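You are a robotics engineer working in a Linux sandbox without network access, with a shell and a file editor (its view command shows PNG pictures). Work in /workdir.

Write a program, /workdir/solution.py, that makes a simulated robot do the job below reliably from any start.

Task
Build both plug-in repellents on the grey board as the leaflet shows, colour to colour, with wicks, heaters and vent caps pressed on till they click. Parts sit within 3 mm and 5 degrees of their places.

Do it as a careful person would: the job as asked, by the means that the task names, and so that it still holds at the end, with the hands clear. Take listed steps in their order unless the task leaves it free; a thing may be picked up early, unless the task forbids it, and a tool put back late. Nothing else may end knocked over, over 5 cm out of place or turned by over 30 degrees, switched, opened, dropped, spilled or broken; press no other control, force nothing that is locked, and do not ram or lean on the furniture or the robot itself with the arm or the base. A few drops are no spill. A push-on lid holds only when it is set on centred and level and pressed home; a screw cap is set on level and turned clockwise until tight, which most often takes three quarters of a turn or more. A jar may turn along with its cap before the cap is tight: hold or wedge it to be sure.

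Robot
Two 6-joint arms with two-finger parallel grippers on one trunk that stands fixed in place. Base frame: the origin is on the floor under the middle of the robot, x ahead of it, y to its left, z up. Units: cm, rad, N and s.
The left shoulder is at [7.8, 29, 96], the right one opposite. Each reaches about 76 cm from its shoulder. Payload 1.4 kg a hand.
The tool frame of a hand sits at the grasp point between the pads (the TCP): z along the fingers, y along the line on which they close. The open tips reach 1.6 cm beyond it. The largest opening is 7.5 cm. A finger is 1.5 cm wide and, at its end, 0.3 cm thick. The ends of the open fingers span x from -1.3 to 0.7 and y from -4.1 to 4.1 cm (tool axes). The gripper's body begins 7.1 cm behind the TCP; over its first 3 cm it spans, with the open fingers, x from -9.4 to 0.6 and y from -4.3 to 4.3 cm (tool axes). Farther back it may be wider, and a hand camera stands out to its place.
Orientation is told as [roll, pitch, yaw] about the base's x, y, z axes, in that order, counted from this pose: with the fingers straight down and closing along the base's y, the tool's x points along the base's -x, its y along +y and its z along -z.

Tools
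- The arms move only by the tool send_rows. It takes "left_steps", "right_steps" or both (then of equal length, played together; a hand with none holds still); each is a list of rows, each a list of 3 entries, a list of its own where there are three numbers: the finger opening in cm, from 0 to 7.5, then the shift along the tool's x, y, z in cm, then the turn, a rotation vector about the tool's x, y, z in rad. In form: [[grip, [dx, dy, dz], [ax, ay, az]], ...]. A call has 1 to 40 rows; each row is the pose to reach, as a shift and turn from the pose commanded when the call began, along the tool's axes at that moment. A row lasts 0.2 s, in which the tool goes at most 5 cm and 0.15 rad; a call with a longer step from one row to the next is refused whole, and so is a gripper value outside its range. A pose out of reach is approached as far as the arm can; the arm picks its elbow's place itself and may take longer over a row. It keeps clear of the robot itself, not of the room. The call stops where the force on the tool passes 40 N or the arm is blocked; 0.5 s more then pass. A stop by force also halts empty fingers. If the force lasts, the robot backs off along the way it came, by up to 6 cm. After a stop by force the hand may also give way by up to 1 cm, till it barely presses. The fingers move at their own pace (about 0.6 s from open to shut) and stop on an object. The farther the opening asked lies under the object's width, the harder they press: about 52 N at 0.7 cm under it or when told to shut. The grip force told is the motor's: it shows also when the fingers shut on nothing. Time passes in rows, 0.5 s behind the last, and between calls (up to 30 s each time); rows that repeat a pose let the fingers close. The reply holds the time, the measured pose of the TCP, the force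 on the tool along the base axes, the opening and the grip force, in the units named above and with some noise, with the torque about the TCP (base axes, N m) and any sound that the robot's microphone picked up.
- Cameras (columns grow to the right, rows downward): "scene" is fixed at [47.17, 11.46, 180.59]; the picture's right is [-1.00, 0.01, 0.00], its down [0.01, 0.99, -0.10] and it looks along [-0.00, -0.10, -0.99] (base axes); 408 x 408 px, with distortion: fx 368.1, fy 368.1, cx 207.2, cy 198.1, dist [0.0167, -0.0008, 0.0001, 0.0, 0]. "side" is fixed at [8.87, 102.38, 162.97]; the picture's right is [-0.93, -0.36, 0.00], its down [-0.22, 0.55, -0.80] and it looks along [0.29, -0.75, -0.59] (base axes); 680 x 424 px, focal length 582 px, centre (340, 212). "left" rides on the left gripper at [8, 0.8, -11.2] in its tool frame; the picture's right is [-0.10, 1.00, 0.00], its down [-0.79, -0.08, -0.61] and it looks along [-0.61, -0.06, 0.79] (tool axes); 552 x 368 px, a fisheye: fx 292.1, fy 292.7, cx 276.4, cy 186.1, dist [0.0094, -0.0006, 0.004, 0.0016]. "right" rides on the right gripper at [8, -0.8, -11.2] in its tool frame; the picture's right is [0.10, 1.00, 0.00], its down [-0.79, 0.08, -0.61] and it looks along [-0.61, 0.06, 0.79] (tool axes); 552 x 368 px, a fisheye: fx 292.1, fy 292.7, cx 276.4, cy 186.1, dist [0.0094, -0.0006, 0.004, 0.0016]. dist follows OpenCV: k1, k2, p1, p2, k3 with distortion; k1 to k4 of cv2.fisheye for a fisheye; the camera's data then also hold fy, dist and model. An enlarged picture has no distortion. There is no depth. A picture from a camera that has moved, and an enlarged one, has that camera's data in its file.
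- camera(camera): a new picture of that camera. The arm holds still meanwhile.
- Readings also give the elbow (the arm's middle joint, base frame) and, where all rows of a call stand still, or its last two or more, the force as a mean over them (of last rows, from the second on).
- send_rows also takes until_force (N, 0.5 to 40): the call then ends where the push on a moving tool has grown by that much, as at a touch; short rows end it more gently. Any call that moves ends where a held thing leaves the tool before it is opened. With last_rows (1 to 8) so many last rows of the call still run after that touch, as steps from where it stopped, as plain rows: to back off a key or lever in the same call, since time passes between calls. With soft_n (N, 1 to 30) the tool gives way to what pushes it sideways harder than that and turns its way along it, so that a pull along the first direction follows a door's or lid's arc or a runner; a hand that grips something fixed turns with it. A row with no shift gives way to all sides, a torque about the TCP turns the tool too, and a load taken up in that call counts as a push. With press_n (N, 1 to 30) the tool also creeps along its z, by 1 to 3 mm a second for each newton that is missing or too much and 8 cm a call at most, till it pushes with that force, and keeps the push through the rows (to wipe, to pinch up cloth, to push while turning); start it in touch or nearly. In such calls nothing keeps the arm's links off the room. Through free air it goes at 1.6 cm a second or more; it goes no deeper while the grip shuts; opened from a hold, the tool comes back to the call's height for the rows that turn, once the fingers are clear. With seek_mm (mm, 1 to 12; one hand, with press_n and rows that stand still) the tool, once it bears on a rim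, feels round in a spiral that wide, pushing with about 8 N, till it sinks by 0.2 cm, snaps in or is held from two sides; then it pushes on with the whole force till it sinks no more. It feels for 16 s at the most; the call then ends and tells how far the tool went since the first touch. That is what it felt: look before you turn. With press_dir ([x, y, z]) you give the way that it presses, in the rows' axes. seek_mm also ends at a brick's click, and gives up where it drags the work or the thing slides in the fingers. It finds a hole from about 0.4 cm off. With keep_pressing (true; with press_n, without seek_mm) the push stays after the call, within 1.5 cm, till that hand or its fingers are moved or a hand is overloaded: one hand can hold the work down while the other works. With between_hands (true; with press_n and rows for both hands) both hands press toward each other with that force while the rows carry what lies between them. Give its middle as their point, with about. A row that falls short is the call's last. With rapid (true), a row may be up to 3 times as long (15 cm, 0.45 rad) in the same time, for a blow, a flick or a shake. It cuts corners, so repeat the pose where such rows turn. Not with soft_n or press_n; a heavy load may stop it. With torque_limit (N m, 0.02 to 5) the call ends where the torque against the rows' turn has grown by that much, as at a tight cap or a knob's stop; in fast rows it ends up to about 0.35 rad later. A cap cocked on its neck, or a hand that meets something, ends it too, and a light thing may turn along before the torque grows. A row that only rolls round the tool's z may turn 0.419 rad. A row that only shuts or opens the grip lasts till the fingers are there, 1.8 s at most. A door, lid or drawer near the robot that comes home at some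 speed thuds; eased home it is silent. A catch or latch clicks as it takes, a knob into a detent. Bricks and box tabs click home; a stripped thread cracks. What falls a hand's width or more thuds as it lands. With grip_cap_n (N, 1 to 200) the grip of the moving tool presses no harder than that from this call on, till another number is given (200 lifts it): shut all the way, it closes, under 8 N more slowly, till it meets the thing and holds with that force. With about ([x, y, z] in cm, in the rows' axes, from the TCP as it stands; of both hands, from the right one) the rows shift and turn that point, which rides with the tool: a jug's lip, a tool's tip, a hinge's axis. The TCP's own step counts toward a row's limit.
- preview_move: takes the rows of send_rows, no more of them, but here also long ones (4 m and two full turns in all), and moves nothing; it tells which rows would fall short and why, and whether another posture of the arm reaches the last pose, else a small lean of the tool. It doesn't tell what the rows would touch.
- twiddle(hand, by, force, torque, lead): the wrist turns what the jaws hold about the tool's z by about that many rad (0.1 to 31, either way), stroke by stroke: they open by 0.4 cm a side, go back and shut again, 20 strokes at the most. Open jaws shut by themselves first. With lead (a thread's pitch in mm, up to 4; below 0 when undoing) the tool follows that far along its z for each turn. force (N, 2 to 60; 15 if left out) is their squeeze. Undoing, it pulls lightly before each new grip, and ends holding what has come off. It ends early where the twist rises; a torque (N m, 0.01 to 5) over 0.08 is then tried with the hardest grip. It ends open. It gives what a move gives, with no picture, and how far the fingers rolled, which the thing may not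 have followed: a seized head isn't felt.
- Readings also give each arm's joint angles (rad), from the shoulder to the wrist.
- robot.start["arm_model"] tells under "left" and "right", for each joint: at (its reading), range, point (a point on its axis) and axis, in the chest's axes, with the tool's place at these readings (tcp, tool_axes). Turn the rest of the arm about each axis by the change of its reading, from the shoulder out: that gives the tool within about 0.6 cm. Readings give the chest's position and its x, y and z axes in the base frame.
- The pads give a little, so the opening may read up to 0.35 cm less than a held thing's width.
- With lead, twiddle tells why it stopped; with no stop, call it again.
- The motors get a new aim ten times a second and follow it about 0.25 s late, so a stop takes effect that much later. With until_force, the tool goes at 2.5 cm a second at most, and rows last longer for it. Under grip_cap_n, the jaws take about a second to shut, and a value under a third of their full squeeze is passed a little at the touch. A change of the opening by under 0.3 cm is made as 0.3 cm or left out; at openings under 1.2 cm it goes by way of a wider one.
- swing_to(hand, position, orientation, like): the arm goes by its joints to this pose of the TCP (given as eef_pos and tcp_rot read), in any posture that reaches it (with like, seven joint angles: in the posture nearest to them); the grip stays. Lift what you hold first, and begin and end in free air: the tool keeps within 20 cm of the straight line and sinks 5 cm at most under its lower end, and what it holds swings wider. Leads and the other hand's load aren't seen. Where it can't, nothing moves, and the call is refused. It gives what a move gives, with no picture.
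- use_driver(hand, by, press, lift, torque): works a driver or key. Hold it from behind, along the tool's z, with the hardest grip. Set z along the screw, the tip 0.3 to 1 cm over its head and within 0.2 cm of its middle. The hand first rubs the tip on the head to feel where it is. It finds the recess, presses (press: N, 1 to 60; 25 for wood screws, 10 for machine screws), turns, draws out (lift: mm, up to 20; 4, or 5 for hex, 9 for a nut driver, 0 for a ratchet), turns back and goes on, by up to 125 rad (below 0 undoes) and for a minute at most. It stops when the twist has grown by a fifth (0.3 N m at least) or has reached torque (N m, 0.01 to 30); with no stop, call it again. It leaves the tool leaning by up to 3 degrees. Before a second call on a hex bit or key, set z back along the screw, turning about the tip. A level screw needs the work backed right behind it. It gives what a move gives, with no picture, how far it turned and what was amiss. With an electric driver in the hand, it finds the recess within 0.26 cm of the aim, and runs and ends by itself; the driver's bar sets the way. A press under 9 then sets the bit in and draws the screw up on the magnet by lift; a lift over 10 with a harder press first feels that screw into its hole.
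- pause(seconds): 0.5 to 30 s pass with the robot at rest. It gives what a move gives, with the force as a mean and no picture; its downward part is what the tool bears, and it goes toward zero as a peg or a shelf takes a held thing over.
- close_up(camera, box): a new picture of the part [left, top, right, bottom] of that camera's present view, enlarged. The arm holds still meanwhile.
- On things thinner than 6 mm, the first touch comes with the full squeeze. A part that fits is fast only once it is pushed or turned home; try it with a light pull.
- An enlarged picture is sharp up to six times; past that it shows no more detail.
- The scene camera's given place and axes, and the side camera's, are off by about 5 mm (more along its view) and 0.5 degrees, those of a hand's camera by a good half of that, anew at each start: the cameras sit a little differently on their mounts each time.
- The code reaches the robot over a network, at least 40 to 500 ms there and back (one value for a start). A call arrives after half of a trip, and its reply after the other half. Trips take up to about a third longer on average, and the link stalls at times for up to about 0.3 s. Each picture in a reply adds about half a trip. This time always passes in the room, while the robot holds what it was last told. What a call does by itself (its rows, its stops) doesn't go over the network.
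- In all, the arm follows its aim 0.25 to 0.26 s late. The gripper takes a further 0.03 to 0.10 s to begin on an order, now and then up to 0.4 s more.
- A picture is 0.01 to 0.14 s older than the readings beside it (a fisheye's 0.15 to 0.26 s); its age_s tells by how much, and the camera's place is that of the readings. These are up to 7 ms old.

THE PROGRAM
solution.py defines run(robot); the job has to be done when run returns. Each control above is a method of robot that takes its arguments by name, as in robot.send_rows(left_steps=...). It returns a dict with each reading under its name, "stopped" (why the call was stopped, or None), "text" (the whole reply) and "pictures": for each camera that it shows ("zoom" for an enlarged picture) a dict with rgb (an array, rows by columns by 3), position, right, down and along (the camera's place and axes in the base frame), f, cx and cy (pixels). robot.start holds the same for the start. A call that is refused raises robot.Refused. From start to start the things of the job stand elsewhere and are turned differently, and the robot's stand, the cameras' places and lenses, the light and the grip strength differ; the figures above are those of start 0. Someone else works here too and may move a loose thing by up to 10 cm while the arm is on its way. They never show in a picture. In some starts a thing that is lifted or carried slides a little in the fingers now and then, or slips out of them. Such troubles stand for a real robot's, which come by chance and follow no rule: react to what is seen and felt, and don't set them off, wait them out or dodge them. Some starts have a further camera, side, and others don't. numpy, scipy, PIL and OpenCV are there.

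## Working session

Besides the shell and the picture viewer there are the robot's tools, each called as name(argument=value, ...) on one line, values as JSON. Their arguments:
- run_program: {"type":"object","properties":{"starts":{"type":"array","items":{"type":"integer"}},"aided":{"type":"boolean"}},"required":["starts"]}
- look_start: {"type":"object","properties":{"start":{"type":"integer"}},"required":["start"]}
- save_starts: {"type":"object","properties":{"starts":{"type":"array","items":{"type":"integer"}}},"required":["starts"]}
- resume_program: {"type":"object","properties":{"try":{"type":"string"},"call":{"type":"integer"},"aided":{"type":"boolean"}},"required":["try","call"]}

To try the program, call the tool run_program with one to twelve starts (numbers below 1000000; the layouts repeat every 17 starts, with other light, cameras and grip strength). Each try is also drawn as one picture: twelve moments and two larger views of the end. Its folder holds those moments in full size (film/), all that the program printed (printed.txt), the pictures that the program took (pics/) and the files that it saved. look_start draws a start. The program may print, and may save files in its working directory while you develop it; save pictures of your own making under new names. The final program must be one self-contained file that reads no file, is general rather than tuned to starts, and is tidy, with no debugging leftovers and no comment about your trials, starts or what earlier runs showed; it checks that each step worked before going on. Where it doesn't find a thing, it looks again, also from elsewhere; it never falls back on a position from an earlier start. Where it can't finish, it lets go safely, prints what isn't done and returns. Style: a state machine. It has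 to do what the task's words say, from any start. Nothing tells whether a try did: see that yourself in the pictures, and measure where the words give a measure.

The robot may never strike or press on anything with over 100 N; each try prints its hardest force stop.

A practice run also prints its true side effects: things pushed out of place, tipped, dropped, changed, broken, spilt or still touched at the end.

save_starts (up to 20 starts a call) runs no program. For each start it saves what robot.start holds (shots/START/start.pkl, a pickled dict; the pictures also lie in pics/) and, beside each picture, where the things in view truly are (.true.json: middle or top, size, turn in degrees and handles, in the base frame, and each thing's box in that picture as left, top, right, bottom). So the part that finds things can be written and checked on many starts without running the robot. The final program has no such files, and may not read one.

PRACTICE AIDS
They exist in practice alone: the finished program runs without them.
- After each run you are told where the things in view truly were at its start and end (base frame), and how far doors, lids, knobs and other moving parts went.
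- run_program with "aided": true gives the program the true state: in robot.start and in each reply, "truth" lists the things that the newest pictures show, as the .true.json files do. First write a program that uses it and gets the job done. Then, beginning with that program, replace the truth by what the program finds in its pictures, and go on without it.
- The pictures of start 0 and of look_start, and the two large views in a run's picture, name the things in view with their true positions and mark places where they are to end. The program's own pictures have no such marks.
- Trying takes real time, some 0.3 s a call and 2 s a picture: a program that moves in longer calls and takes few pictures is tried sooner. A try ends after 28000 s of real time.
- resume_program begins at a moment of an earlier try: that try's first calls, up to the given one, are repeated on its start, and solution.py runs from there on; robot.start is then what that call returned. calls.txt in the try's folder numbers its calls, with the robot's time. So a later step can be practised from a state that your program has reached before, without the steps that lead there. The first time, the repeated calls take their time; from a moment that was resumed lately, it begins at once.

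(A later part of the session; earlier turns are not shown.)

```bash
cd /workdir && wc -l src/*.py && cat src/i_job.py
```

```text
   196 src/a_base.py
   110 src/b_shape.py
   188 src/c_view.py
   227 src/d_parts.py
   144 src/e_find.py
   265 src/f_plan.py
   219 src/g_arm.py
   147 src/h_room.py
   466 src/i_job.py
  1962 total


# ---------------------------------------------------------------- the job

STEPS = {"bottle": {colour: BOTTLE for colour in SIDES}, "wick": {colour: WICK for colour in SIDES},
         "heater": HEATER, "cap": CAP}
PRESS_FORCES, MOST_PRESSES, MOST_EFFORT = (19, 29, 36, 38), 5, 22


def fit(view, kind, frame, others, reach, stiffness):
    """Finds a thing within reach (cm) of its expected pose in a close view. Gives the share that fits, and the pose."""
    ray, grain, best = apply(frame, kind.middle) - view.camera[:3, 3], 0.15 + 0.03 * kind.radius, (0.0, frame)
    steps = grain * np.array([2, 1.4, 1, 0.6, 0.3, 0.15])
    for farther, yaw in ((0, 0), (0.07, 0), (-0.07, 0), (0, 0.1), (0, -0.1), (0, 0.22), (0, -0.22))[:7 if reach > 2 else 3]:
        start = turned_about(shifted(frame, farther * ray), kind.middle, yaw)
        start = slide(view, kind.shape, start, others, reach, grain)[1]
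        best = max(best, refine(view, kind.shape, start, others, frame, stiffness, steps), key=lambda row: row[0])
        if best[0] > 0.7:
            break
    for farther in (0.02, -0.02, 0.035, -0.035):
        if 0.35 < best[0] < 0.82:
            start = slide(view, kind.shape, shifted(best[1], farther * ray), others, 0.3, 0.06)[1]
            best = max(best, refine(view, kind.shape, start, others, frame, stiffness, steps[3:]), key=lambda row: row[0])
    keep(view, [(kind.shape, best[1])], others, kind.name)  # DEV
    return best


def aligned(kind, frame, goal):
    """The goal pose; for a turned part, spun about its axis to lie nearest to frame."""
    if not kind.turned:
        return goal
    relative = inv(goal) @ frame
    return goal @ spin(Z * math.atan2(relative[1, 0] - relative[0, 1], relative[0, 0] + relative[1, 1]))


def misfit(part, seat):
    """How far the part strays sideways from over its seat at the most, and how high over it it is."""
    off = inv(aligned(part.kind, part.pose, seat)) @ part.pose
    return np.linalg.norm((apply(off, part.kind.cloud) - part.kind.cloud)[:, :2], axis=1).max(), off[2, 3]


class Job:
    """The state machine. Each state is a method that gives the next state."""

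    def __init__(self, robot):
        self.room, self.arms = Room(robot), [Arm(robot, hand) for hand in HANDS]
        self.failures = Trouble, robot.Refused, np.linalg.LinAlgError
        self.arm = self.part = self.place = self.move = None
        self.built, self.unheard, self.presses, self.effort = {}, [], 0, 0

    def run(self, state):
        while state:
            note("state", state.__name__)  # DEV
            try:
                state = state()
            except self.failures as trouble:
                print("Trouble:", trouble)
                note("TROUBLE", trouble)  # DEV
                self.effort += 2
                state = self.recover if self.effort < MOST_EFFORT + 8 else self.give_up

    @property
    def way(self):
        return SEATS[self.place[0]]

    def seat(self, name, colour):
        """Where a part belongs. A wick goes by its bottle, which has some play in its ring."""
        seat = self.room.board.pose @ pose((SIDES[colour], RING_Y, SEATS[name].height))
        if name == "wick":
            seat[:2, 3] = apply(self.built["bottle", colour].pose, Z * 5)[:2]
        return seat

    def take_arm(self, arm):
        for other in self.arms:
            if other is not arm:
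                other.park(self.room.things)
        self.arm = arm

    # ------------------------------------------------------------ seeing with the hand's camera

    def bodies_near(self, *left_out):
        tool = self.arm.tool[:3, 3]
        return [self.arm.fingers] + [thing.body for thing in self.room.without(*left_out)
                                     if np.linalg.norm(thing.middle - tool) < 32]

    def sight(self, thing, reach):
        """Corrects the arm's place by a thing that it sees. Gives the picture, which also takes in the current part.

        The heaters and caps that are home have no play, so they count as part of the board."""
        arm, kind = self.arm, copy.copy(thing.kind)
        fixed = [part for (name, _), part in self.built.items() if thing is self.room.board and name in ("heater", "cap")]
        for part in fixed:
            kind.shape = kind.shape.joined(part.kind.shape, (inv(thing.pose) @ part.pose)[:3, 3])
        if arm.mount_share < 0.8 and arm.opening > 2.5 and not arm.part:
            arm.calibrate()
        view = arm.look(np.vstack([thing.points, around(thing.middle, kind.radius * 0.6 + reach), self.part.points]))
        fits = [fit(view, kind, frame, self.bodies_near(thing, *fixed), reach, springs(1.5, 0.06))
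                for frame in both_ways(kind, thing.pose)[:2 if reach > 2 else 1]]
        share, seen = max(fits, key=lambda row: row[0])
        offset = apply(seen, kind.middle) - thing.middle
        note("sight", kind.name, [round(row[0], 2) for row in fits], offset, np.degrees(turn_of(seen @ inv(thing.pose))))  # DEV
        if share < 0.45 or share > fits[0][0] + 0.1 or (np.linalg.norm(offset) > 3.6 and not thing.doubted):
            thing.handled = thing.doubted = True
            raise Trouble(f"the {kind.name} is not where it was")
        if thing is not self.room.board:
            thing.pose = turned_about(thing.pose, kind.middle, turn_of(fits[0][1] @ inv(thing.pose))[2])
        arm.believe(thing.pose @ inv(fits[0][1]) @ arm.tool)
        note("  arm", arm.hand, (arm.tool - arm.read)[:3, 3], np.degrees(turn_of(arm.tool @ inv(arm.read))), "q", arm.joints(arm.tool)[0], np.degrees(arm.offsets[3:]))  # DEV
        self.room.all(ROBOT)[0].pose = pose((arm.tool - arm.read)[:3, 3] * [1, 1, 0])
        view.camera = arm.tool @ arm.mount
        return view

    def measure(self, view, starts, stiffness):
        """The pose of the current part as this picture shows it, or else a closer one; None if neither does."""
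        part, best = self.part, (0.45, None)
        for closer in (False, True)[view is None:]:
            view = self.arm.look(around(part.middle, part.kind.radius + 1.0)) if closer else view
            for start in starts:
                share, seen = 0.0, start
                for _ in range(4):
                    before, (share, seen) = seen, fit(view, part.kind, seen, self.bodies_near(part), 1.2, stiffness)
                    if angle_between(before, seen) < 0.04:
                        break
                best = max(best, (share, seen), key=lambda row: row[0])
                note("measure", closer, round(share, 2))  # DEV
                if best[0] > (0.6 if closer else 0.68):
                    return best[1]
        return best[1]

    def sight_held(self, view=None):
        """Finds how the part sits in the fingers, in which it may have slid or swung."""
        arm = self.arm
        starts = [arm.tool @ spin(Y * pitch) @ inv(arm.grip.tool) for pitch in (0, 0.22, -0.22, 0.45, -0.45)]
        seen = self.measure(view, starts, springs((0.4, 0.1, 0.4), (0.02, 0.12, 0.03), arm.tool[:3, :3]))
        if seen is not None:
            note("held", (apply(seen, self.part.kind.middle) - self.part.middle) @ arm.tool[:3, :3], np.degrees(turn_of(seen @ inv(self.part.pose)) @ arm.tool[:3, :3]))  # DEV
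            arm.grip = arm.grip._replace(tool=inv(seen) @ arm.tool)
            arm.take_along()

    def sight_with_bottle(self, bottle):
        """Finds the held wick and the bottle that takes it in one close picture."""
        view = self.arm.look(np.vstack([around(self.part.middle, WICK.radius + 0.8), bottle.points]))
        self.sight_held(view)
        share, seen = fit(view, BOTTLE, bottle.pose, self.bodies_near(bottle), 0.5, springs((0.1, 0.1, 0.01), 0.002))
        note("support", round(share, 2), (seen - bottle.pose)[:3, 3])  # DEV
        if share > 0.45:
            self.room.mount(bottle, seen)

    def sight_seated(self, reach):
        """Gives the height over its seat of the part that was put there, unless it has gone astray."""
        part, seat = self.part, self.seat(*self.place)
        seen = self.measure(self.sight(self.room.board, reach), [part.pose], springs((0.2, 0.2, 0.6), 0.06))
        if seen is not None:
            self.room.mount(part, seen)
        stray, height = misfit(part, seat)
        note("seated", (inv(seat) @ part.pose)[:3, 3], np.degrees(turn_of(inv(aligned(part.kind, part.pose, seat)) @ part.pose)), round(stray, 2))  # DEV
        if not self.arm.clicked and (seen is None or stray > 0.9 or height > self.way.engaged + 0.2):
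            self.unseat()
        return height

    def unseat(self):
        del self.room.mounted[self.part]
        raise Trouble(f"the {self.place[0]} does not sit on its place")

    # ------------------------------------------------------------ states: finding and choosing

    def survey(self):
        self.take_arm(None)
        self.room.survey([arm.part for arm in self.arms])
        return self.look_around if self.room.missing() else self.choose

    def look_around(self):
        """Searches with the hands' cameras for what the fixed ones don't show."""
        for arm, bearing in itertools.product(self.arms, (0.3, -0.3, -0.9)):
            if self.room.missing() and not any(other.part for other in self.arms):
                self.take_arm(arm)
                arm.swing(OUTWARD[arm.hand] * bearing)
                self.room.search(arm, Paints(arm.overview()))
        return self.choose

    def glance(self):
        return self.survey if self.room.is_disturbed() else self.choose

    def choose(self):
        """Takes the next step of the leaflet, with the part and seat that suit each other best."""
        room, self.effort = self.room, self.effort + 1
        steps = [(name, colour) for name in STEPS for colour in SIDES if (name, colour) not in self.built]
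        if not steps or self.effort > MOST_EFFORT or not room.all(BOARD):
            return self.finish
        if self.part in room.mounted and self.place in steps:
            return self.press
        if any(arm.part for arm in self.arms):
            return self.replan
        options = [(plan_move(room.things, self.arms, part, self.seat(*place), room.rests(part)), part, place)
                   for place in steps if place[0] == steps[0][0]
                   for part in room.all(STEPS[place[0]][place[1]]) if part not in room.mounted]
        if not options:
            raise Trouble(f"no {steps[0][0]} is in sight")

        def total(option):
            move, part, place = option
            rest = [other.cost if other else 100 for other, thing, seat in options if thing is not part and seat != place]
            return min(rest, default=0) + (1.01 * move.cost - 0.5 * (move.arm is self.arm) if move else 101)

        self.move, self.part, self.place = min(options, key=total)
        note("choose", self.place, self.part.middle, [row[0] and round(float(row[0].cost), 1) for row in options], self.move and (self.move.arm.hand, self.move.grip.width, self.move.seated))  # DEV
        self.presses = 0
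        return self.fetch if self.move and self.move.awkwardness < 8 else self.make_room

    def replan(self, direct=True):
        """Finds a new way on for the part that is in the hand."""
        arm = next(arm for arm in self.arms if arm.part)
        self.effort += 1
        self.take_arm(arm)
        move = plan_move(self.room.things, self.arms, self.part, self.seat(*self.place), self.room.rests(self.part),
                         (arm, arm.grip), direct and self.effort < MOST_EFFORT)
        self.move = (move or self.move._replace(goal=self.move.start, seated=False))._replace(start=self.move.start)
        return self.carry

    # ------------------------------------------------------------ states: moving a part

    def hover(self, thing, tool, height, gap):
        """Brings the hand over a tool pose, which turns with the thing as that is seen. Gives the pose."""
        arm, on_thing = self.arm, inv(thing.pose) @ tool
        arm.gap = gap
        arm.travel(self.room.things, backed(tool, height))
        for reach in (3.5, 1.0, 1.0):
            self.sight(thing, reach)
            tool = thing.pose @ on_thing
            above = backed(tool, arm.tool[2, 3] - tool[2, 3])
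            if distance_between(above, arm.tool) < 1.0 and angle_between(above, arm.tool) < 0.06:
                break
            arm.line(backed(tool, height - 1))
        return tool

    def reach_down(self, thing, tool):
        arm = self.arm
        arm.line(backed(tool, 3.5), backed(tool, 1.0))
        for _ in range(3):
            stopped = arm.line(tool, pace=0.5, until_force=15)
            if distance_between(tool, arm.tool) < 0.2:
                break
        note("down", stopped, arm.tool[:3, 3] - tool[:3, 3], arm.force)  # DEV
        if distance_between(tool, arm.tool) > 0.6:
            thing.handled = True
            raise Trouble(f"the fingers don't get down to the {thing.kind.name}")

    def make_room(self):
        """Slides a part that is hard to grip, or the block that is in the way, over the table."""
        drag = plan_drag(self.room.things, self.arms, self.part, self.room.overhang)
        if self.move and (drag is None or drag.cost > self.move.awkwardness):
            return self.fetch
        if drag is None:
            raise Trouble(f"the {self.part.kind.name} is out of reach")
        note("drag", drag.arm.hand, round(drag.cost, 1), drag.moved[0].middle, drag.shift)  # DEV
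        self.take_arm(drag.arm)
        (self.hook if drag.moved[0] is self.part else self.shove)(drag)
        for thing in drag.moved:
            thing.pose, thing.handled = shifted(thing.pose, drag.shift), True
        return self.survey

    def hook(self, drag):
        """The finger weaves at first, to drop into the hole."""
        arm, way = self.arm, unit(drag.shift)
        tool = shifted(self.hover(self.part, shifted(drag.tool, 2.5 * Z), 2.5, 2.8), -2.5 * Z - 0.4 * way)
        arm.gap = 0.0
        arm.line(shifted(tool, Z * 2.5), shifted(tool, Z * 1.5), pace=0.6)
        arm.settle(shifted(tool, Z * 0.5), 0.15)
        arm.touch(4, [arm.tool] * 6)
        note("on top", arm.tool[:3, 3] - tool[:3, 3], arm.force)  # DEV
        weave = [0.08 * row * way + 0.6 * math.sin(row * np.pi / 5) * np.cross(Z, way) for row in range(1, 16)]
        arm.touch(4, [shifted(arm.tool, step) for step in (*weave, *np.linspace(weave[-1], drag.shift + 1.5 * way, 20))])
        note("dragged", arm.tool[:3, 3] - tool[:3, 3], arm.force, arm.reply["stopped"])  # DEV
        arm.line(shifted(arm.tool, Z * 4.0))

    def shove(self, drag):
        arm, block = self.arm, drag.moved[0]
        tool = self.hover(block, drag.tool, HOVER, 7.5)
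        self.reach_down(block, tool)
        arm.set_gap(0.0, grip_cap_n=GRIP_FORCE)
        for _ in range(2):
            stopped = arm.line(shifted(tool, drag.shift), pace=0.4, until_force=20)
            note("shoved", arm.tool[:3, 3] - tool[:3, 3], arm.force, arm.opening, stopped)  # DEV
        arm.let_go(7.5)
        arm.line(backed(arm.tool, HOVER))

    def fetch(self):
        part, move, arm = self.part, self.move, self.move.arm
        self.take_arm(arm)
        part.pose = move.start
        tool = self.hover(part, part.pose @ move.grip.tool, HOVER, move.grip.gap)
        if not is_usable(self.room.things, arm, tool, move.grip.gap):
            return self.choose
        self.reach_down(part, tool)
        if move.grip.width < 1.0:
            arm.line(backed(tool, -0.4), pace=0.3)
        arm.grasp(part, move.grip)
        arm.line(shifted(arm.tool, Z * HOVER), pace=1.2)
        return self.carry

    def carry(self):
        arm, move = self.arm, self.move
        arm.travel(self.room.things, shifted(move.goal, Z * (self.way.clear if move.seated else HOVER)) @ arm.grip.tool)
        return self.insert if move.seated else self.set_down

    def set_down(self):
        arm, part, goal = self.arm, self.part, self.move.goal
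        for block in self.room.all(BLOCK):
            if rests_on(Thing(part.kind, goal), block):
                on_block = inv(block.pose) @ goal
                self.sight(block, 3.0)
                goal = block.pose @ on_block
        self.sight_held()
        tool = aligned(part.kind, part.pose, goal) @ arm.grip.tool
        arm.line(shifted(tool, Z * 3.0), shifted(tool, Z * 1.5))
        arm.touch(3, [shifted(tool, Z * (arm.tool - tool)[2, 3])] * 10)
        note("set down", arm.tool[:3, 3] - tool[:3, 3], arm.force)  # DEV
        arm.believe(shifted(arm.tool, Z * np.clip((tool - arm.tool)[2, 3], -1.5, 1.5)))
        arm.let_go(arm.grip.gap)
        part.pose = shifted(goal, (part.pose - goal)[:3, 3] * [1, 1, 0])
        arm.line(backed(arm.tool, HOVER))
        return self.survey if any(thing.doubted and thing.handled for thing in self.room.things) else self.choose

    def line_up(self):
        """Brings the held part to just over its seat. Gives the tool pose that has it home, if that can be had."""
        arm, part, way = self.arm, self.part, self.way
        for attempt in range(6):
            view = self.sight(self.room.board, 0.8 if attempt else 3.0)
            if part.kind is WICK:
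                self.sight_with_bottle(self.built["bottle", self.place[1]])
            else:
                self.sight_held(view)
            seat = self.seat(*self.place)
            stray, height = misfit(part, seat)
            home = aligned(part.kind, part.pose, seat) @ arm.grip.tool
            note("align", (inv(seat) @ part.pose)[:3, 3], round(stray, 2))  # DEV
            if height < way.mouth + 0.7 and stray < 0.22 + 0.04 * attempt:
                return home
            if not is_usable(self.room.without(part), arm, shifted(home, Z * way.lowest), arm.grip.gap):
                return None
            arm.line(shifted(home, Z * max(height, way.mouth + 0.8)), shifted(home, Z * way.mouth), pace=0.8)
        raise Trouble(f"the {part.kind.name} does not line up with its place")

    def insert(self):
        arm, part, way = self.arm, self.part, self.way
        arm.clicked = False
        for attempt, force in enumerate((8, 12, 16)):
            home = self.line_up()
            if home is None:
                return self.replan
            stopped = arm.line(shifted(home, Z * ((arm.tool - home)[2, 3] - 0.25)), shifted(home, Z * (way.lowest or -0.2)),
                               pace=0.45, until_force=force)
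            note("lowered", bool(stopped), arm.tool[:3, 3] - home[:3, 3], arm.force)  # DEV
            if (attempt or part.kind is not WICK) and (arm.tool - home)[2, 3] > way.engaged:
                arm.send([arm.tool] * 4, press_n=8, press_dir=(-arm.read[2, :3]).tolist(), seek_mm=4)
                note("sought", arm.tool[:3, 3] - home[:3, 3], arm.force, arm.reply["stopped"])  # DEV
            if (arm.tool - home)[2, 3] < way.engaged or arm.clicked:
                arm.let_go(arm.grip.gap)
                self.room.mount(part, aligned(part.kind, part.pose, self.seat(*self.place)))
                arm.line(backed(arm.tool, 4.0))
                return self.verify if arm.clicked or part.kind in (BOTTLE, WICK) else self.press
            arm.line(shifted(home, Z * way.mouth))
        raise Trouble(f"the {part.kind.name} does not go in")

    # ------------------------------------------------------------ states: pressing home and checking

    def straddle(self, tool):
        """Sets the fingers about the wick's rod. A wick that leans has its collar on the bottle's rim: they right it."""
        arm, part = self.arm, self.part
        bore, collar, top = apply(part.pose, np.outer((1.9, 5.3, 6.5), Z)) * [1, 1, 0]
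        upright, lean, leans = shifted(tool, bore - collar), top - bore, misfit(part, self.seat(*self.place))[1] > 0.33
        arm.line(*[shifted(upright, lean + Z * height) for height in (2.0, 0.7)], pace=0.8)
        arm.set_gap(self.way.press_gap)
        if leans:
            stops = [shifted(upright, Z * 0.7 + shift) for shift in (-0.4 * unit(lean), 0.3 * unit(lean), 0)]
            arm.line(*stops, pace=0.2)
        return upright

    def press(self):
        part, way = self.part, self.way
        arm, tool = plan_press(self.room.things, self.arms, part, self.arm)
        if arm is None:
            raise Trouble(f"the {part.kind.name} can't be pressed home")
        self.take_arm(arm)
        arm.gap, arm.clicked = 2.8, False
        arm.travel(self.room.things, shifted(tool, Z * 3.8))
        if part.kind is BOTTLE:
            return self.verify
        for reach in (3.0, 0.8):
            self.sight_seated(reach)
            tool = tip_pose(apply(part.pose, way.press_point), tool[:3, :3])
            if np.linalg.norm((tool - arm.tool)[:2, 3]) < 1.0:
                break
            arm.line(shifted(tool, Z * 2.8))
        self.presses += 1
        home = tip_pose(apply(self.seat(*self.place), way.press_point), tool[:3, :3])
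        if part.kind is WICK:
            tool = self.straddle(tool)
        else:
            arm.gap = way.press_gap
            arm.line(shifted(tool, Z * 2.0), shifted(tool, Z * 0.6), pace=0.8)
        arm.touch(6, [shifted(tool, Z * (arm.tool - tool)[2, 3])] * 7)
        note("touch", arm.tool[:3, 3] - home[:3, 3], arm.force)  # DEV
        is_perched = part.kind is WICK and (arm.tool - home)[2, 3] > 0.42 and self.presses < 3
        arm.push(lowest_tip(tool[:3, :3]), () if is_perched else PRESS_FORCES)
        note("eased", arm.tool[:3, 3] - home[:3, 3], arm.force)  # DEV
        arm.gap = 2.8
        arm.line(shifted(arm.tool, Z * 1.0), shifted(arm.tool, Z * 4.0))
        return self.verify

    def verify(self):
        part, seat = self.part, self.seat(*self.place)
        height = self.sight_seated(1.5)
        if part.kind is BOTTLE:
            if height > 0.35:
                self.unseat()
        elif not self.arm.clicked:
            if self.presses < MOST_PRESSES:
                return self.press
            if height > 0.3:
                self.unseat()
            self.unheard.append(self.place)
        if part.kind is BOTTLE:
            seat[:2, 3] = part.middle[:2]
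        self.room.mount(part, seat)
        self.built[self.place], self.effort = part, 0
        return self.glance

    # ------------------------------------------------------------ states: trouble and the end

    def recover(self):
        """Gets the hand clear. What it still holds is put aside; then the table is looked at anew."""
        arm = self.arm
        if arm and not arm.parked:
            arm.mishaps.append(arm.tool)
            if arm.part and arm.opening < 0.25:
                arm.part = None
            arm.line(shifted(arm.tool, Z * 3.5) if arm.part else backed(arm.tool, 3.5))
            if arm.part:
                self.part.doubted = True
                return self.replan(direct=False)
        return self.survey

    def give_up(self):
        """Lowers whatever is still held till it rests, and lets go of it."""
        for arm in self.arms:
            with contextlib.suppress(*self.failures):
                if arm.part:
                    arm.touch(3, [arm.tool] * 25)
                    arm.let_go(arm.grip.gap)
                    arm.line(backed(arm.tool, HOVER))
        return self.finish

    def finish(self):
        for arm in self.arms:
            with contextlib.suppress(*self.failures):
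                arm.park(self.room.things)
        undone = [f"{colour} {name}" for name in STEPS for colour in SIDES if (name, colour) not in self.built]
        print("Not done: " + ", ".join(undone) if undone else "Both repellents are built.")
        for name, colour in self.unheard:
            print(f"The {colour} {name} sits on its place, but was not heard to click.")


def run(robot):
    job = Job(robot)
    job.run(job.survey)
```

```bash
cd /workdir && cat src/d_parts.py src/h_room.py
```

```text
# ---------------------------------------------------------------- the hand and the things of the job

TIP, TIP_FRONT, TIP_BACK = 1.6, 0.55, -0.64
FINGER = np.array([[TIP, TIP_BACK, 0.0, 0.28], [-1.03, -2.8, 0.04, 0.76], [-5.4, -6.94, 0.3, 2.55]])
HAND_CAMERA = np.array([8.85, 0.0, -12.3])
SIDES = {"orange": -5.5, "blue": 5.5}
RING_Y, SOCKET, PLATE_TOP, STRIP_TOP, BLOCK_TOP = -1.95, 5.2, 1.2, 6.4, 4.7


def fingers_shape(gap):
    shape = Shape()
    for side in (-1, 1):
        tip, knee, root = ([(x, side * (gap / 2 + y), z) for x in (TIP_FRONT, back) for y in (inner, outer)]
                           for z, back, inner, outer in FINGER)
        shape.block(tip + knee, "black").block(knee + root, "black")
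        shape.line(tip[0], tip[1], 1, 4).line(tip[0], tip[2], 1, 6)
        for corner in (1, 2):
            shape.line(tip[corner], knee[corner], 1, 12).line(knee[corner], root[corner], 1, 12)
    return shape.block(CORNERS * [10.25, 13, 3] + [-9.6, -6.5, -9.3], "black")


@functools.lru_cache(None)
def hand_cloud(gap, outward=0.0):
    """Points on the fingers, the gripper's body, its motor and its camera, in the tool frame."""
    points = []
    for z in (1.6, 1.0, 0.3, -0.4, -1.03, -2.0, -3.0, -4.2, -5.4):
        back, inner, outer = (np.interp(-z, -FINGER[:, 0], column) for column in FINGER.T[1:])
        points += [(x, side * (gap / 2 + y), z) for side in (-1, 1) for y in (inner, outer)
                   for x in np.linspace(back, TIP_FRONT, 3 if z > -1.5 else 4)]
    half = max(4.3, gap / 2 + 2.75)
    points += [(x, y, z) for z in (-6.4, -9.6) for x in np.linspace(-10, 0.65, 5) for y in np.linspace(-half, half, 5)]
    points += [(-4.4 + 3.1 * math.cos(a), 3.1 * math.sin(a), z) for z in (-12, -14.5, -17, -19.5) for a in range(6)]
    points += [(x, 0.1 * outward * x, -12.2) for x in (0.5, 2.5, 4.5, 6.5)]
    camera = pose(HAND_CAMERA + 0.9 * outward * Y) @ spin(-0.66 * Y) @ spin(0.1 * outward * Z)
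    return np.vstack([points, apply(camera, 2.2 * (CORNERS - 0.5))])


Grip = collections.namedtuple("Grip", "tool width gap cost")


def grip(point, depth, axes, width, cost=0.0, spare=1.8):
    """The grip that has this point between the pads, depth beyond the TCP."""
    return Grip(pose(point, axes) @ pose((0.1 * (TIP - depth), 0, -depth)), width, min(width + spare, 7.5), cost)


def top_grip(lowest, axes, width, cost):
    """The grip on a stub, with the finger ends coming no lower than a point on its axis."""
    tool = pose(lowest, axes) @ pose((0, 0, -TIP))
    ends = apply(tool, [(TIP_FRONT, 0, TIP), (TIP_BACK, 0, TIP), (-1.2, 0, 0.9)])
    middle = apply(tool, (-0.1, 0, TIP - 0.3))
    return Grip(shifted(tool, np.r_[lowest[:2] - middle[:2], lowest[2] - ends[:, 2].min()]), width, width + 1.8, cost)


class Kind:
    """A sort of thing: its looks, the room it takes, how it rests on the table and how it is held.

    Solids are rows (is round, low corner, high corner)."""

    def __init__(self, name, paints, shape, solids, rests=(np.eye(4),), grips=(), turned=False, middle=None):
        self.name, self.paints, self.shape = name, paints, shape
        self.solids, self.rests, self.turned = solids, rests, turned
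        points = []
        for is_round, low, high in solids:
            angle = np.arange(8) * np.pi / 4
            rim = np.c_[np.cos(angle), np.sin(angle)]
            rim = rim if is_round else np.round(rim)
            points += [np.add(low, np.subtract(high, low) * [*(0.5 + 0.5 * xy), z]) for xy in rim for z in (0, 0.5, 1)]
        self.cloud = np.array(points)
        self.middle = np.array(middle) if middle else (self.cloud.min(0) + self.cloud.max(0)) / 2
        self.radius = np.linalg.norm(self.cloud - self.middle, axis=1).max()
        self.grips = [row for row in grips if self.distance(apply(row.tool, hand_cloud(row.width + 0.4))).min() > 0.12]

    def distance(self, points):
        """Signed distance of points in the thing's frame from its solids."""
        nearest = np.full(len(points), np.inf)
        for is_round, low, high in self.solids:
            half, offset = np.subtract(high, low) / 2, points - np.add(high, low) / 2
            out = np.abs(offset) - half
            if is_round:
                out = np.c_[np.hypot(offset[:, 0], offset[:, 1]) - half[0], out[:, 2]]
            nearest = np.minimum(nearest, np.linalg.norm(np.maximum(out, 0), axis=1) + np.minimum(out.max(1), 0))
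        return nearest


def cylinder(radius, low, high, x=0.0, y=0.0):
    return True, (x - radius, y - radius, low), (x + radius, y + radius, high)


def lying(radius, middle):
    return pose(Z * radius) @ spin(Y * np.pi / 2) @ pose(-Z * middle)


PITCHES = np.radians(np.arange(-176.25, 180, 7.5))
TILTS = np.radians(np.arange(-45, 68, 7.5))


def board_kind():
    shape = Shape().box((-11, -6.25, 0), (11, 6.25, PLATE_TOP), "plate", 0.3, (24, 14, 1))
    shape.box((-10, 0.86, PLATE_TOP), (10, 5.645, STRIP_TOP), "white", 1.0, (30, 8, 8))
    solids = [(False, (-11, -6.25, 0), (11, 6.25, PLATE_TOP)), (False, (-10, 0.85, 0), (10, 5.65, STRIP_TOP))]
    top = STRIP_TOP + 0.005
    for colour, x in SIDES.items():
        shape.lathe([(2.35, PLATE_TOP, colour, 0.6), (2.35, 2.5, colour, 1), (1.9, 2.5, colour, 1),
                     (1.9, PLATE_TOP, colour, 0.4)], (x, RING_Y))
        shape.lathe([(2.005, top, colour, 0.7), (1.845, top, colour, 0.7)], (x, RING_Y + SOCKET))
        for side in (-0.95, 0.95):
            shape.lathe([(0.26, top, "hole", 0.3), (0, top, "hole", 0)], (x + side, RING_Y + SOCKET))
        solids.append(cylinder(2.35, 0, 2.5, x, RING_Y))
    return Kind("board", ("white", "plate"), shape, solids)


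def block_kind():
    low, high = (-3, -8.5, 0), (3, 8.5, BLOCK_TOP)
    grips = [grip((0, y, 3.6), 0.6, hand_axes(along, tilt), 6.0)
             for y in (-6.5, 6.5) for along in (-np.pi / 2, np.pi / 2) for tilt in TILTS]
    return Kind("block", ("wood",), Shape().box(low, high, "wood", 1, (8, 20, 6)), [(False, low, high)], grips=grips)


def leaflet_kind():
    """The frame lies in the sheet: x along its foot, z up its slope, y into the stand behind it."""
    shape = Shape().block(CORNERS * [42, 0.2, 30.6] - [21, 0, 0], "white")
    corners = [(-21, 0, 0), (21, 0, 0), (21, 0, 30.6), (-21, 0, 30.6)]
    for start, end in zip(corners, corners[1:] + corners[:1]):
        shape.line(start, end, 1, 30)
    shape.box((5.7, -0.01, 2.6), (19.4, 0.1, 7.2), "ink", 0).box((-7, -0.01, 4.3), (2, 0.1, 10), "ink", 0)
    return Kind("leaflet", ("white", "orange", "blue"), shape, [(False, (-21, 0, 0), (21, 14, 30.6))], [spin(-X * np.pi / 6)], middle=(0, 0, 15.3))


def bottle_kind():
    shape = Shape().lathe([(0, 0, "amber", 0), (1.57, 0, "amber", 0.3), (1.75, 0.18, "amber", 1), (1.755, 1.57, "amber", 0),
                           (1.768, 1.59, "white", 1), (1.768, 3.41, "amber", 1), (1.75, 3.43, "amber", 0),
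                           (1.75, 3.8, "amber", 0), (1.68, 4.04, "amber", 0), (1.06, 4.6, "unknown", 0.3),
                           (0.768, 4.6, "amber", 0.4), (0.768, 5.4, "unknown", 0.6), (0.505, 5.4, "amber", 0.6),
                           (0.505, 4.0, "amber", 0), (0, 4.0, "amber", 0)])
    grips = [grip(Z * 3.1, 0.3, hand_axes(0, pitch), 3.5) for pitch in PITCHES]
    grips += [top_grip(Z * 4.6, hand_axes(0, tilt), 1.55, 2.0) for tilt in TILTS]
    return Kind("bottle", ("amber",), shape, [cylinder(1.77, 0, 4.2), cylinder(0.8, 0, 5.4)],
                [np.eye(4), lying(1.77, 2.7)], grips, True)


def wick_kind():
    shape = Shape().lathe([(0, 0, "black", 0), (0.25, 0, "black", 1), (0.35, 0.25, "black", 0), (0.35, 4.9, "hole", 0),
                           (0.88, 4.9, "grey", 0), (0.88, 4.0, "white", 0.5), (1.15, 4.0, "white", 1),
                           (1.15, 5.22, "white", 0.7), (1.07, 5.3, "white", 0.7), (0.35, 5.3, "black", 1),
                           (0.35, 6.85, "black", 0), (0.25, 7.1, "black", 1), (0, 7.1, "black", 0)])
    grips = [grip(Z * 4.65, 0.98, hand_axes(0, pitch), 2.3) for pitch in PITCHES]
    grips += [grip(Z * z, 1.2, hand_axes(0, pitch), 0.7, 2.0, 1.0) for pitch in PITCHES for z in (0.7, 6.6)]
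    grips += [grip(Z * 0.5, 1.2, hand_axes(bank, pitch), 0.7, 2.5, 1.0)
              for pitch in np.radians(np.arange(138, 149, 2)) for bank in np.radians((0, 2.5, 5, 7.5))]
    for side, axes in itertools.product((-1, 1), (np.eye(3), turn(Z * np.radians(5)))):
        grips.append(grip(axes @ (0.55, 0, 4.65), TIP, axes @ turn(side * X * np.pi / 2) @ turn(-Y * np.pi / 2), 1.3, 1.0))
    return Kind("wick", ("white", "black"), shape, [cylinder(0.35, 0, 7.1), cylinder(1.15, 4.0, 5.3)], [lying(1.15, 3.55)], grips, True)


def cap_kind(colour):
    shape = Shape().lathe([(1.6, 0, colour, 1), (2.1, 0, colour, 1), (2.1, 1.7, colour, 1), (0.59, 1.7, colour, 1),
                           (0.59, 1.0, colour, 1), (1.6, 1.0, colour, 0.5), (1.6, 0, colour, 0)])
    grips = [grip(Z * (0.85 + 0.42 * np.sign(math.cos(pitch))), 0.85, hand_axes(0, pitch), 4.2) for pitch in PITCHES]
    return Kind("cap", (colour,), shape, [cylinder(2.1, 0, 1.7)],
                [np.eye(4), lying(2.1, 0.85), pose(Z * 1.7) @ spin(X * np.pi)], grips, True)


def heater_kind(colour):
    shape = Shape().lathe([(1.3, 0, "white", 1), (2.5, 0, "white", 1), (2.51, 0.4, colour, 1), (2.51, 2.6, "white", 1),
                           (2.5, 3.0, "white", 1), (1.5, 3.0, "grey", 1), (1.5, 3.8, "grey", 1), (0.635, 3.8, "grey", 1),
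                           (0.635, 2.0, "hole", 0), (1.3, 2.0, "hole", 0), (1.3, 0, "hole", 0)])
    shape.box((-1.75, 1.7, 0.08), (1.75, 6.85, 2.46), colour, 0.6, (10, 14, 7))
    for side in (-0.95, 0.95):
        shape.lathe([(0, -1.8, "steel", 0), (0.2, -1.8, "steel", 0.3), (0.2, 0, "steel", 0)], (side, SOCKET))
    solids = [cylinder(2.5, 0, 3.0), cylinder(1.5, 0, 3.8), (False, (-1.8, 0, 0), (1.8, 6.9, 2.5)),
              (False, (-1.15, 5.0, -1.8), (1.15, 5.4, 0))]
    grips = []
    for along in (-np.pi / 2, np.pi / 2):
        grips += [grip((0, y, 1.55), 0.6, hand_axes(along, pitch), 3.6, cost)
                  for pitch in PITCHES for y, cost in ((4.5, 0.0), (5.5, 0.3))]
        grips += [grip(Z * 1.75, 0.4, hand_axes(along + swing, tilt), 5.0, 1.0 + swing ** 2)
                  for tilt in TILTS for swing in np.radians(np.arange(-36, 37, 12))]
    grips += [top_grip(Z * 3.17, hand_axes(heading, tilt), 3.0, 2.5)
              for tilt in TILTS for heading in np.radians(np.arange(0, 360, 12))]
    rests = [spin(X * 0.233) @ pose((0, 2.5, 0))]
    return Kind("heater", (colour,), shape, solids, [pose((0, -4.5, 0)) @ rest for rest in rests], grips)


BOARD, BLOCK, LEAFLET, BOTTLE, WICK = board_kind(), block_kind(), leaflet_kind(), bottle_kind(), wick_kind()
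HEATER = {colour: heater_kind(colour) for colour in SIDES}
CAP = {colour: cap_kind(colour) for colour in SIDES}
ROBOT = Kind("robot", (), Shape(), [(False, (-8, -42.5, 81), (17, 42.5, 86)), cylinder(6.5, 0, 175, -1, 0),
                                cylinder(5.5, 86, 100, 6, 30), cylinder(5.5, 86, 100, 6, -30)])
WALL, WALL_BEHIND_LEAFLET = Kind("wall", (), Shape(), [(False, (0, -150, 0), (20, 150, 200))]), 19.5
HEATER_ON_BLOCK, HEATER_WEIGHT = pose((0, 1.0, BLOCK_TOP)), np.array([0, 1.7, 0])
HEATER_PINS = np.array([(x, SOCKET, -0.9) for x in (-1.15, 0, 1.15)])

# Per part: its height over the table when home. Then, over that: where it is clear of everything, where it is just
# short of the first touch, how high it may be let go and how low it is brought in the hand. Last, the point and the
# finger opening to press it home with.
Seat = collections.namedtuple("Seat", "height clear mouth engaged lowest press_point press_gap")
SEATS = {"bottle": Seat(PLATE_TOP, 6.5, 1.9, 0.65, 0.0, (0, 0, 5.4), 2.8),
         "wick": Seat(1.89, 6.3, 5.2, 2.0, 1.0, (0, 0, 5.3), 0.9),
         "heater": Seat(STRIP_TOP, 4.5, 2.9, 1.2, 0.0, (0, 4.4, 2.5), 1.2),
         "cap": Seat(STRIP_TOP + 3.0, 3.5, 1.3, 0.5, 0.0, (0, 0, 1.7), 2.2)}


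class Thing:
    def __init__(self, kind, frame):
        self.kind, self.pose, self.handled, self.doubted = kind, frame, False, False
        self.first_place = self.middle

    @property
    def body(self):
        return self.kind.shape, self.pose

    @property
    def middle(self):
        return apply(self.pose, self.kind.middle)

    @property
    def points(self):
        return apply(self.pose, self.kind.cloud)

    def distance(self, points):
        return self.kind.distance(apply(inv(self.pose), points))


def rests_on(upper, lower):
    return upper.middle[2] > lower.middle[2] + 1 and lower.distance(upper.points).min() < 0.5


# ---------------------------------------------------------------- what stands where

LEAST_SCORE = {"board": 0.45, "leaflet": 0.45, "block": 0.5, "heater": 0.45, "cap": 0.5, "bottle": 0.42, "wick": 0.6}
STOCK = [(BOARD, 1), (LEAFLET, 1), (BLOCK, 2), *[(kind, 1) for kind in (*HEATER.values(), *CAP.values())],
         (BOTTLE, 2), (WICK, 2)]


def both_ways(kind, frame):
    """The pose, and for a turned part that lies on its side also the pose end for end."""
    return [frame] + ([turned_about(frame, kind.middle, np.pi)] if kind.turned and abs(frame[2, 2]) < 0.5 else [])


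class Room:
    """The model of the table and what is on it."""

    def __init__(self, robot):
        self.things, self.spots, self.mounted = [Thing(ROBOT, np.eye(4))], np.zeros((0, 2)), {}
        self.cameras = [FixedCamera(robot, name) for name in ("scene", "side") if name in robot.start["pictures"]]

    def all(self, kind):
        return [thing for thing in self.things if thing.kind is kind]

    def without(self, *left_out):
        return [thing for thing in self.things if thing not in left_out]

    @property
    def board(self):
        return self.all(BOARD)[0]

    def mount(self, part, frame):
        """Notes that a part sits on the board, and so goes wherever that goes."""
        part.pose, self.mounted[part] = frame, inv(self.board.pose) @ frame

    def loose(self, *left_out):
        return [thing for thing in self.without(*left_out, *self.mounted) if thing.kind not in (ROBOT, LEAFLET, WALL)]

    def missing(self):
        return [kind for kind, count in STOCK if len(self.all(kind)) < count]

    def confirm(self, camera, paints, kind, frame, known):
        """Looks closely at a likely pose. Gives the true pose, or None if no such thing is there."""
        if kind is not LEAFLET:
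            paints = Paints(camera.look(around(apply(frame, kind.middle), kind.radius + 3.5)), paints.table)
        score, frame = max((paints.polish(kind, start, 2.5, known) for start in both_ways(kind, frame)), key=lambda row: row[0])
        grain = max(kind.radius / 14, 0.3)
        share, frame = refine(paints.view, kind.shape, frame, [thing.body for thing in known], frame,
                              springs((grain, grain, 0.01), (0.001, 0.001, 0.1)), grain * np.array([1.5, 1, 0.6, 0.4]))
        note("confirm", kind.name, round(score, 2), round(share, 2), apply(frame, kind.middle))  # DEV
        return frame if score > LEAST_SCORE[kind.name] and share > 0.25 else None

    def candidates(self, paints, kind):
        """Lists of (score, pose) for a kind of thing, from its likeliest ways to rest to the less likely ones."""
        if kind.name == "heater":
            yield sorted((paints.polish(kind, block.pose @ spin(Z * angle) @ HEATER_ON_BLOCK, 2, self.things)
                          for block in self.all(BLOCK) for angle in (0, np.pi)), key=lambda row: -row[0])
        yield paints.search(kind, kind.rests[:1], self.things)
        if kind.rests[1:]:
            yield paints.search(kind, kind.rests[1:], self.things)

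    def find(self, camera, paints, kind, count):
        """Searches an overview till count things of the kind are known."""
        for found in self.candidates(paints, kind):
            for score, frame in found[:count + 2]:
                vacant = all(thing.distance(apply(frame, kind.cloud)).min() > -1.2 for thing in self.all(kind))
                if score > 0.8 * LEAST_SCORE[kind.name] and vacant:
                    frame = self.confirm(camera, paints, kind, frame, self.things)
                    self.things += [Thing(kind, frame)] if frame is not None else []
                if len(self.all(kind)) == count:
                    return

    def search(self, camera, paints):
        for kind, count in STOCK:
            if len(self.all(kind)) < count:
                self.find(camera, paints, kind, count)
            if kind is BOARD and self.all(BOARD):
                for part, frame in self.mounted.items():
                    part.pose = self.board.pose @ frame
        for leaflet in self.all(LEAFLET) if not self.all(WALL) else ():
            heading = spin(Z * paints.table_heading(math.atan2(leaflet.pose[1, 1], leaflet.pose[0, 1])))
            self.things.append(Thing(WALL, pose(leaflet.pose[:3, 3] * [1, 1, 0]) @ heading @ pose(X * WALL_BEHIND_LEAFLET)))

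    def check(self, camera, paints, thing):
        """Follows a known thing that may have shifted a little, and forgets it if it is gone."""
        others = self.without(thing, *[other for other in self.loose() if other.handled and rests_on(other, thing)])
        score, frame = paints.polish(thing.kind, thing.pose, 2.5, others)
        moved = np.linalg.norm(apply(frame, thing.kind.cloud) - thing.points, axis=1).max() > 0.7 + 0.05 * thing.kind.radius
        if score < 0.8 * LEAST_SCORE[thing.kind.name]:
            frame = None
        elif moved or thing.handled:
            frame = self.confirm(camera, paints, thing.kind, frame, others)
        else:
            frame = thing.pose
        note("check", thing.kind.name, round(score, 2), "gone" if frame is None else (frame - thing.pose)[:3, 3])  # DEV
        if frame is None:
            self.things.remove(thing)
        else:
            thing.pose, thing.handled = frame, False

    def survey(self, held):
        """Brings the model up to date from the fixed cameras."""
        for camera in self.cameras:
            paints = Paints(camera.overview())
            if camera is self.cameras[0]:
                for thing in self.loose(*held):
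                    self.check(camera, paints, thing)
                spots = grid(*[np.arange(low, high, 2.5) for low, high in WORK_AREA.T]).reshape(-1, 2)
                self.spots = spots[paints.bare(spots, 5.5)]
            self.search(camera, paints)
            if not self.missing():
                break

    def is_disturbed(self):
        """Whether bare table shows where a loose thing should be."""
        places = np.array([thing.middle[:2] for thing in self.loose()])
        return Paints(self.cameras[0].overview()).bare(places, 1.5).any()

    def overhang(self, point):
        """How far a point lies beyond the roomy places of the table."""
        return (ConvexHull(self.spots).equations @ [*point[:2], 1]).max() if len(self.spots) > 10 else 0.0

    def free_spots(self, part):
        """Some places, well apart, to set the part down on: roomy, in easy reach and not far from it."""
        points = on_table(self.spots)
        room = np.min([thing.distance(points + Z * height) for thing in self.without(part) for height in (0.5, 6.0)], axis=0)
        reach = np.min([np.linalg.norm(self.spots - base[:2], axis=1) for base in BASE.values()], axis=0)
        worth = np.minimum(room, 13) - 0.25 * np.abs(reach - 42) - 0.08 * np.linalg.norm(points - part.middle, axis=1)
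        worth -= np.maximum(np.linalg.norm(points - self.board.middle, axis=1) - 36, 0)
        spots = []
        for index in np.argsort(-worth):
            if room[index] > part.kind.radius + 1.5 and all(np.linalg.norm(self.spots[index] - spot) > 6 for spot in spots):
                spots.append(self.spots[index])
        return spots[:10]

    def rests(self, part):
        """Poses, with their costs, in which the part can wait for a new grip. A heater stands best on a block."""
        kind, yaws = part.kind, [spin(Z * angle) for angle in np.radians(np.arange(0, 360, 20))]
        is_heater = kind.name == "heater"
        rests = [(pose((*spot, TABLE_Z)) @ yaw @ rest, 1.0 * is_heater + 0.7 * index) for spot in self.free_spots(part)
                 for index, rest in enumerate(kind.rests[:2]) for yaw in (yaws[:1] if is_spinless(kind, rest) else yaws)]
        for block, yaw, x, y in itertools.product(self.all(BLOCK) * is_heater, yaws, (-1, 1), (-6.5, -2, 2, 6.5)):
            heater = Thing(kind, block.pose @ pose((x, y, BLOCK_TOP)) @ yaw @ pose(-HEATER_WEIGHT))
            if (block.distance(apply(heater.pose, HEATER_PINS)).min() > 0.7
                    and clearances(self.without(part, block), heater.points, 2.0).min() > 1):
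                rests.append((heater.pose, 0.0))
        return rests
```

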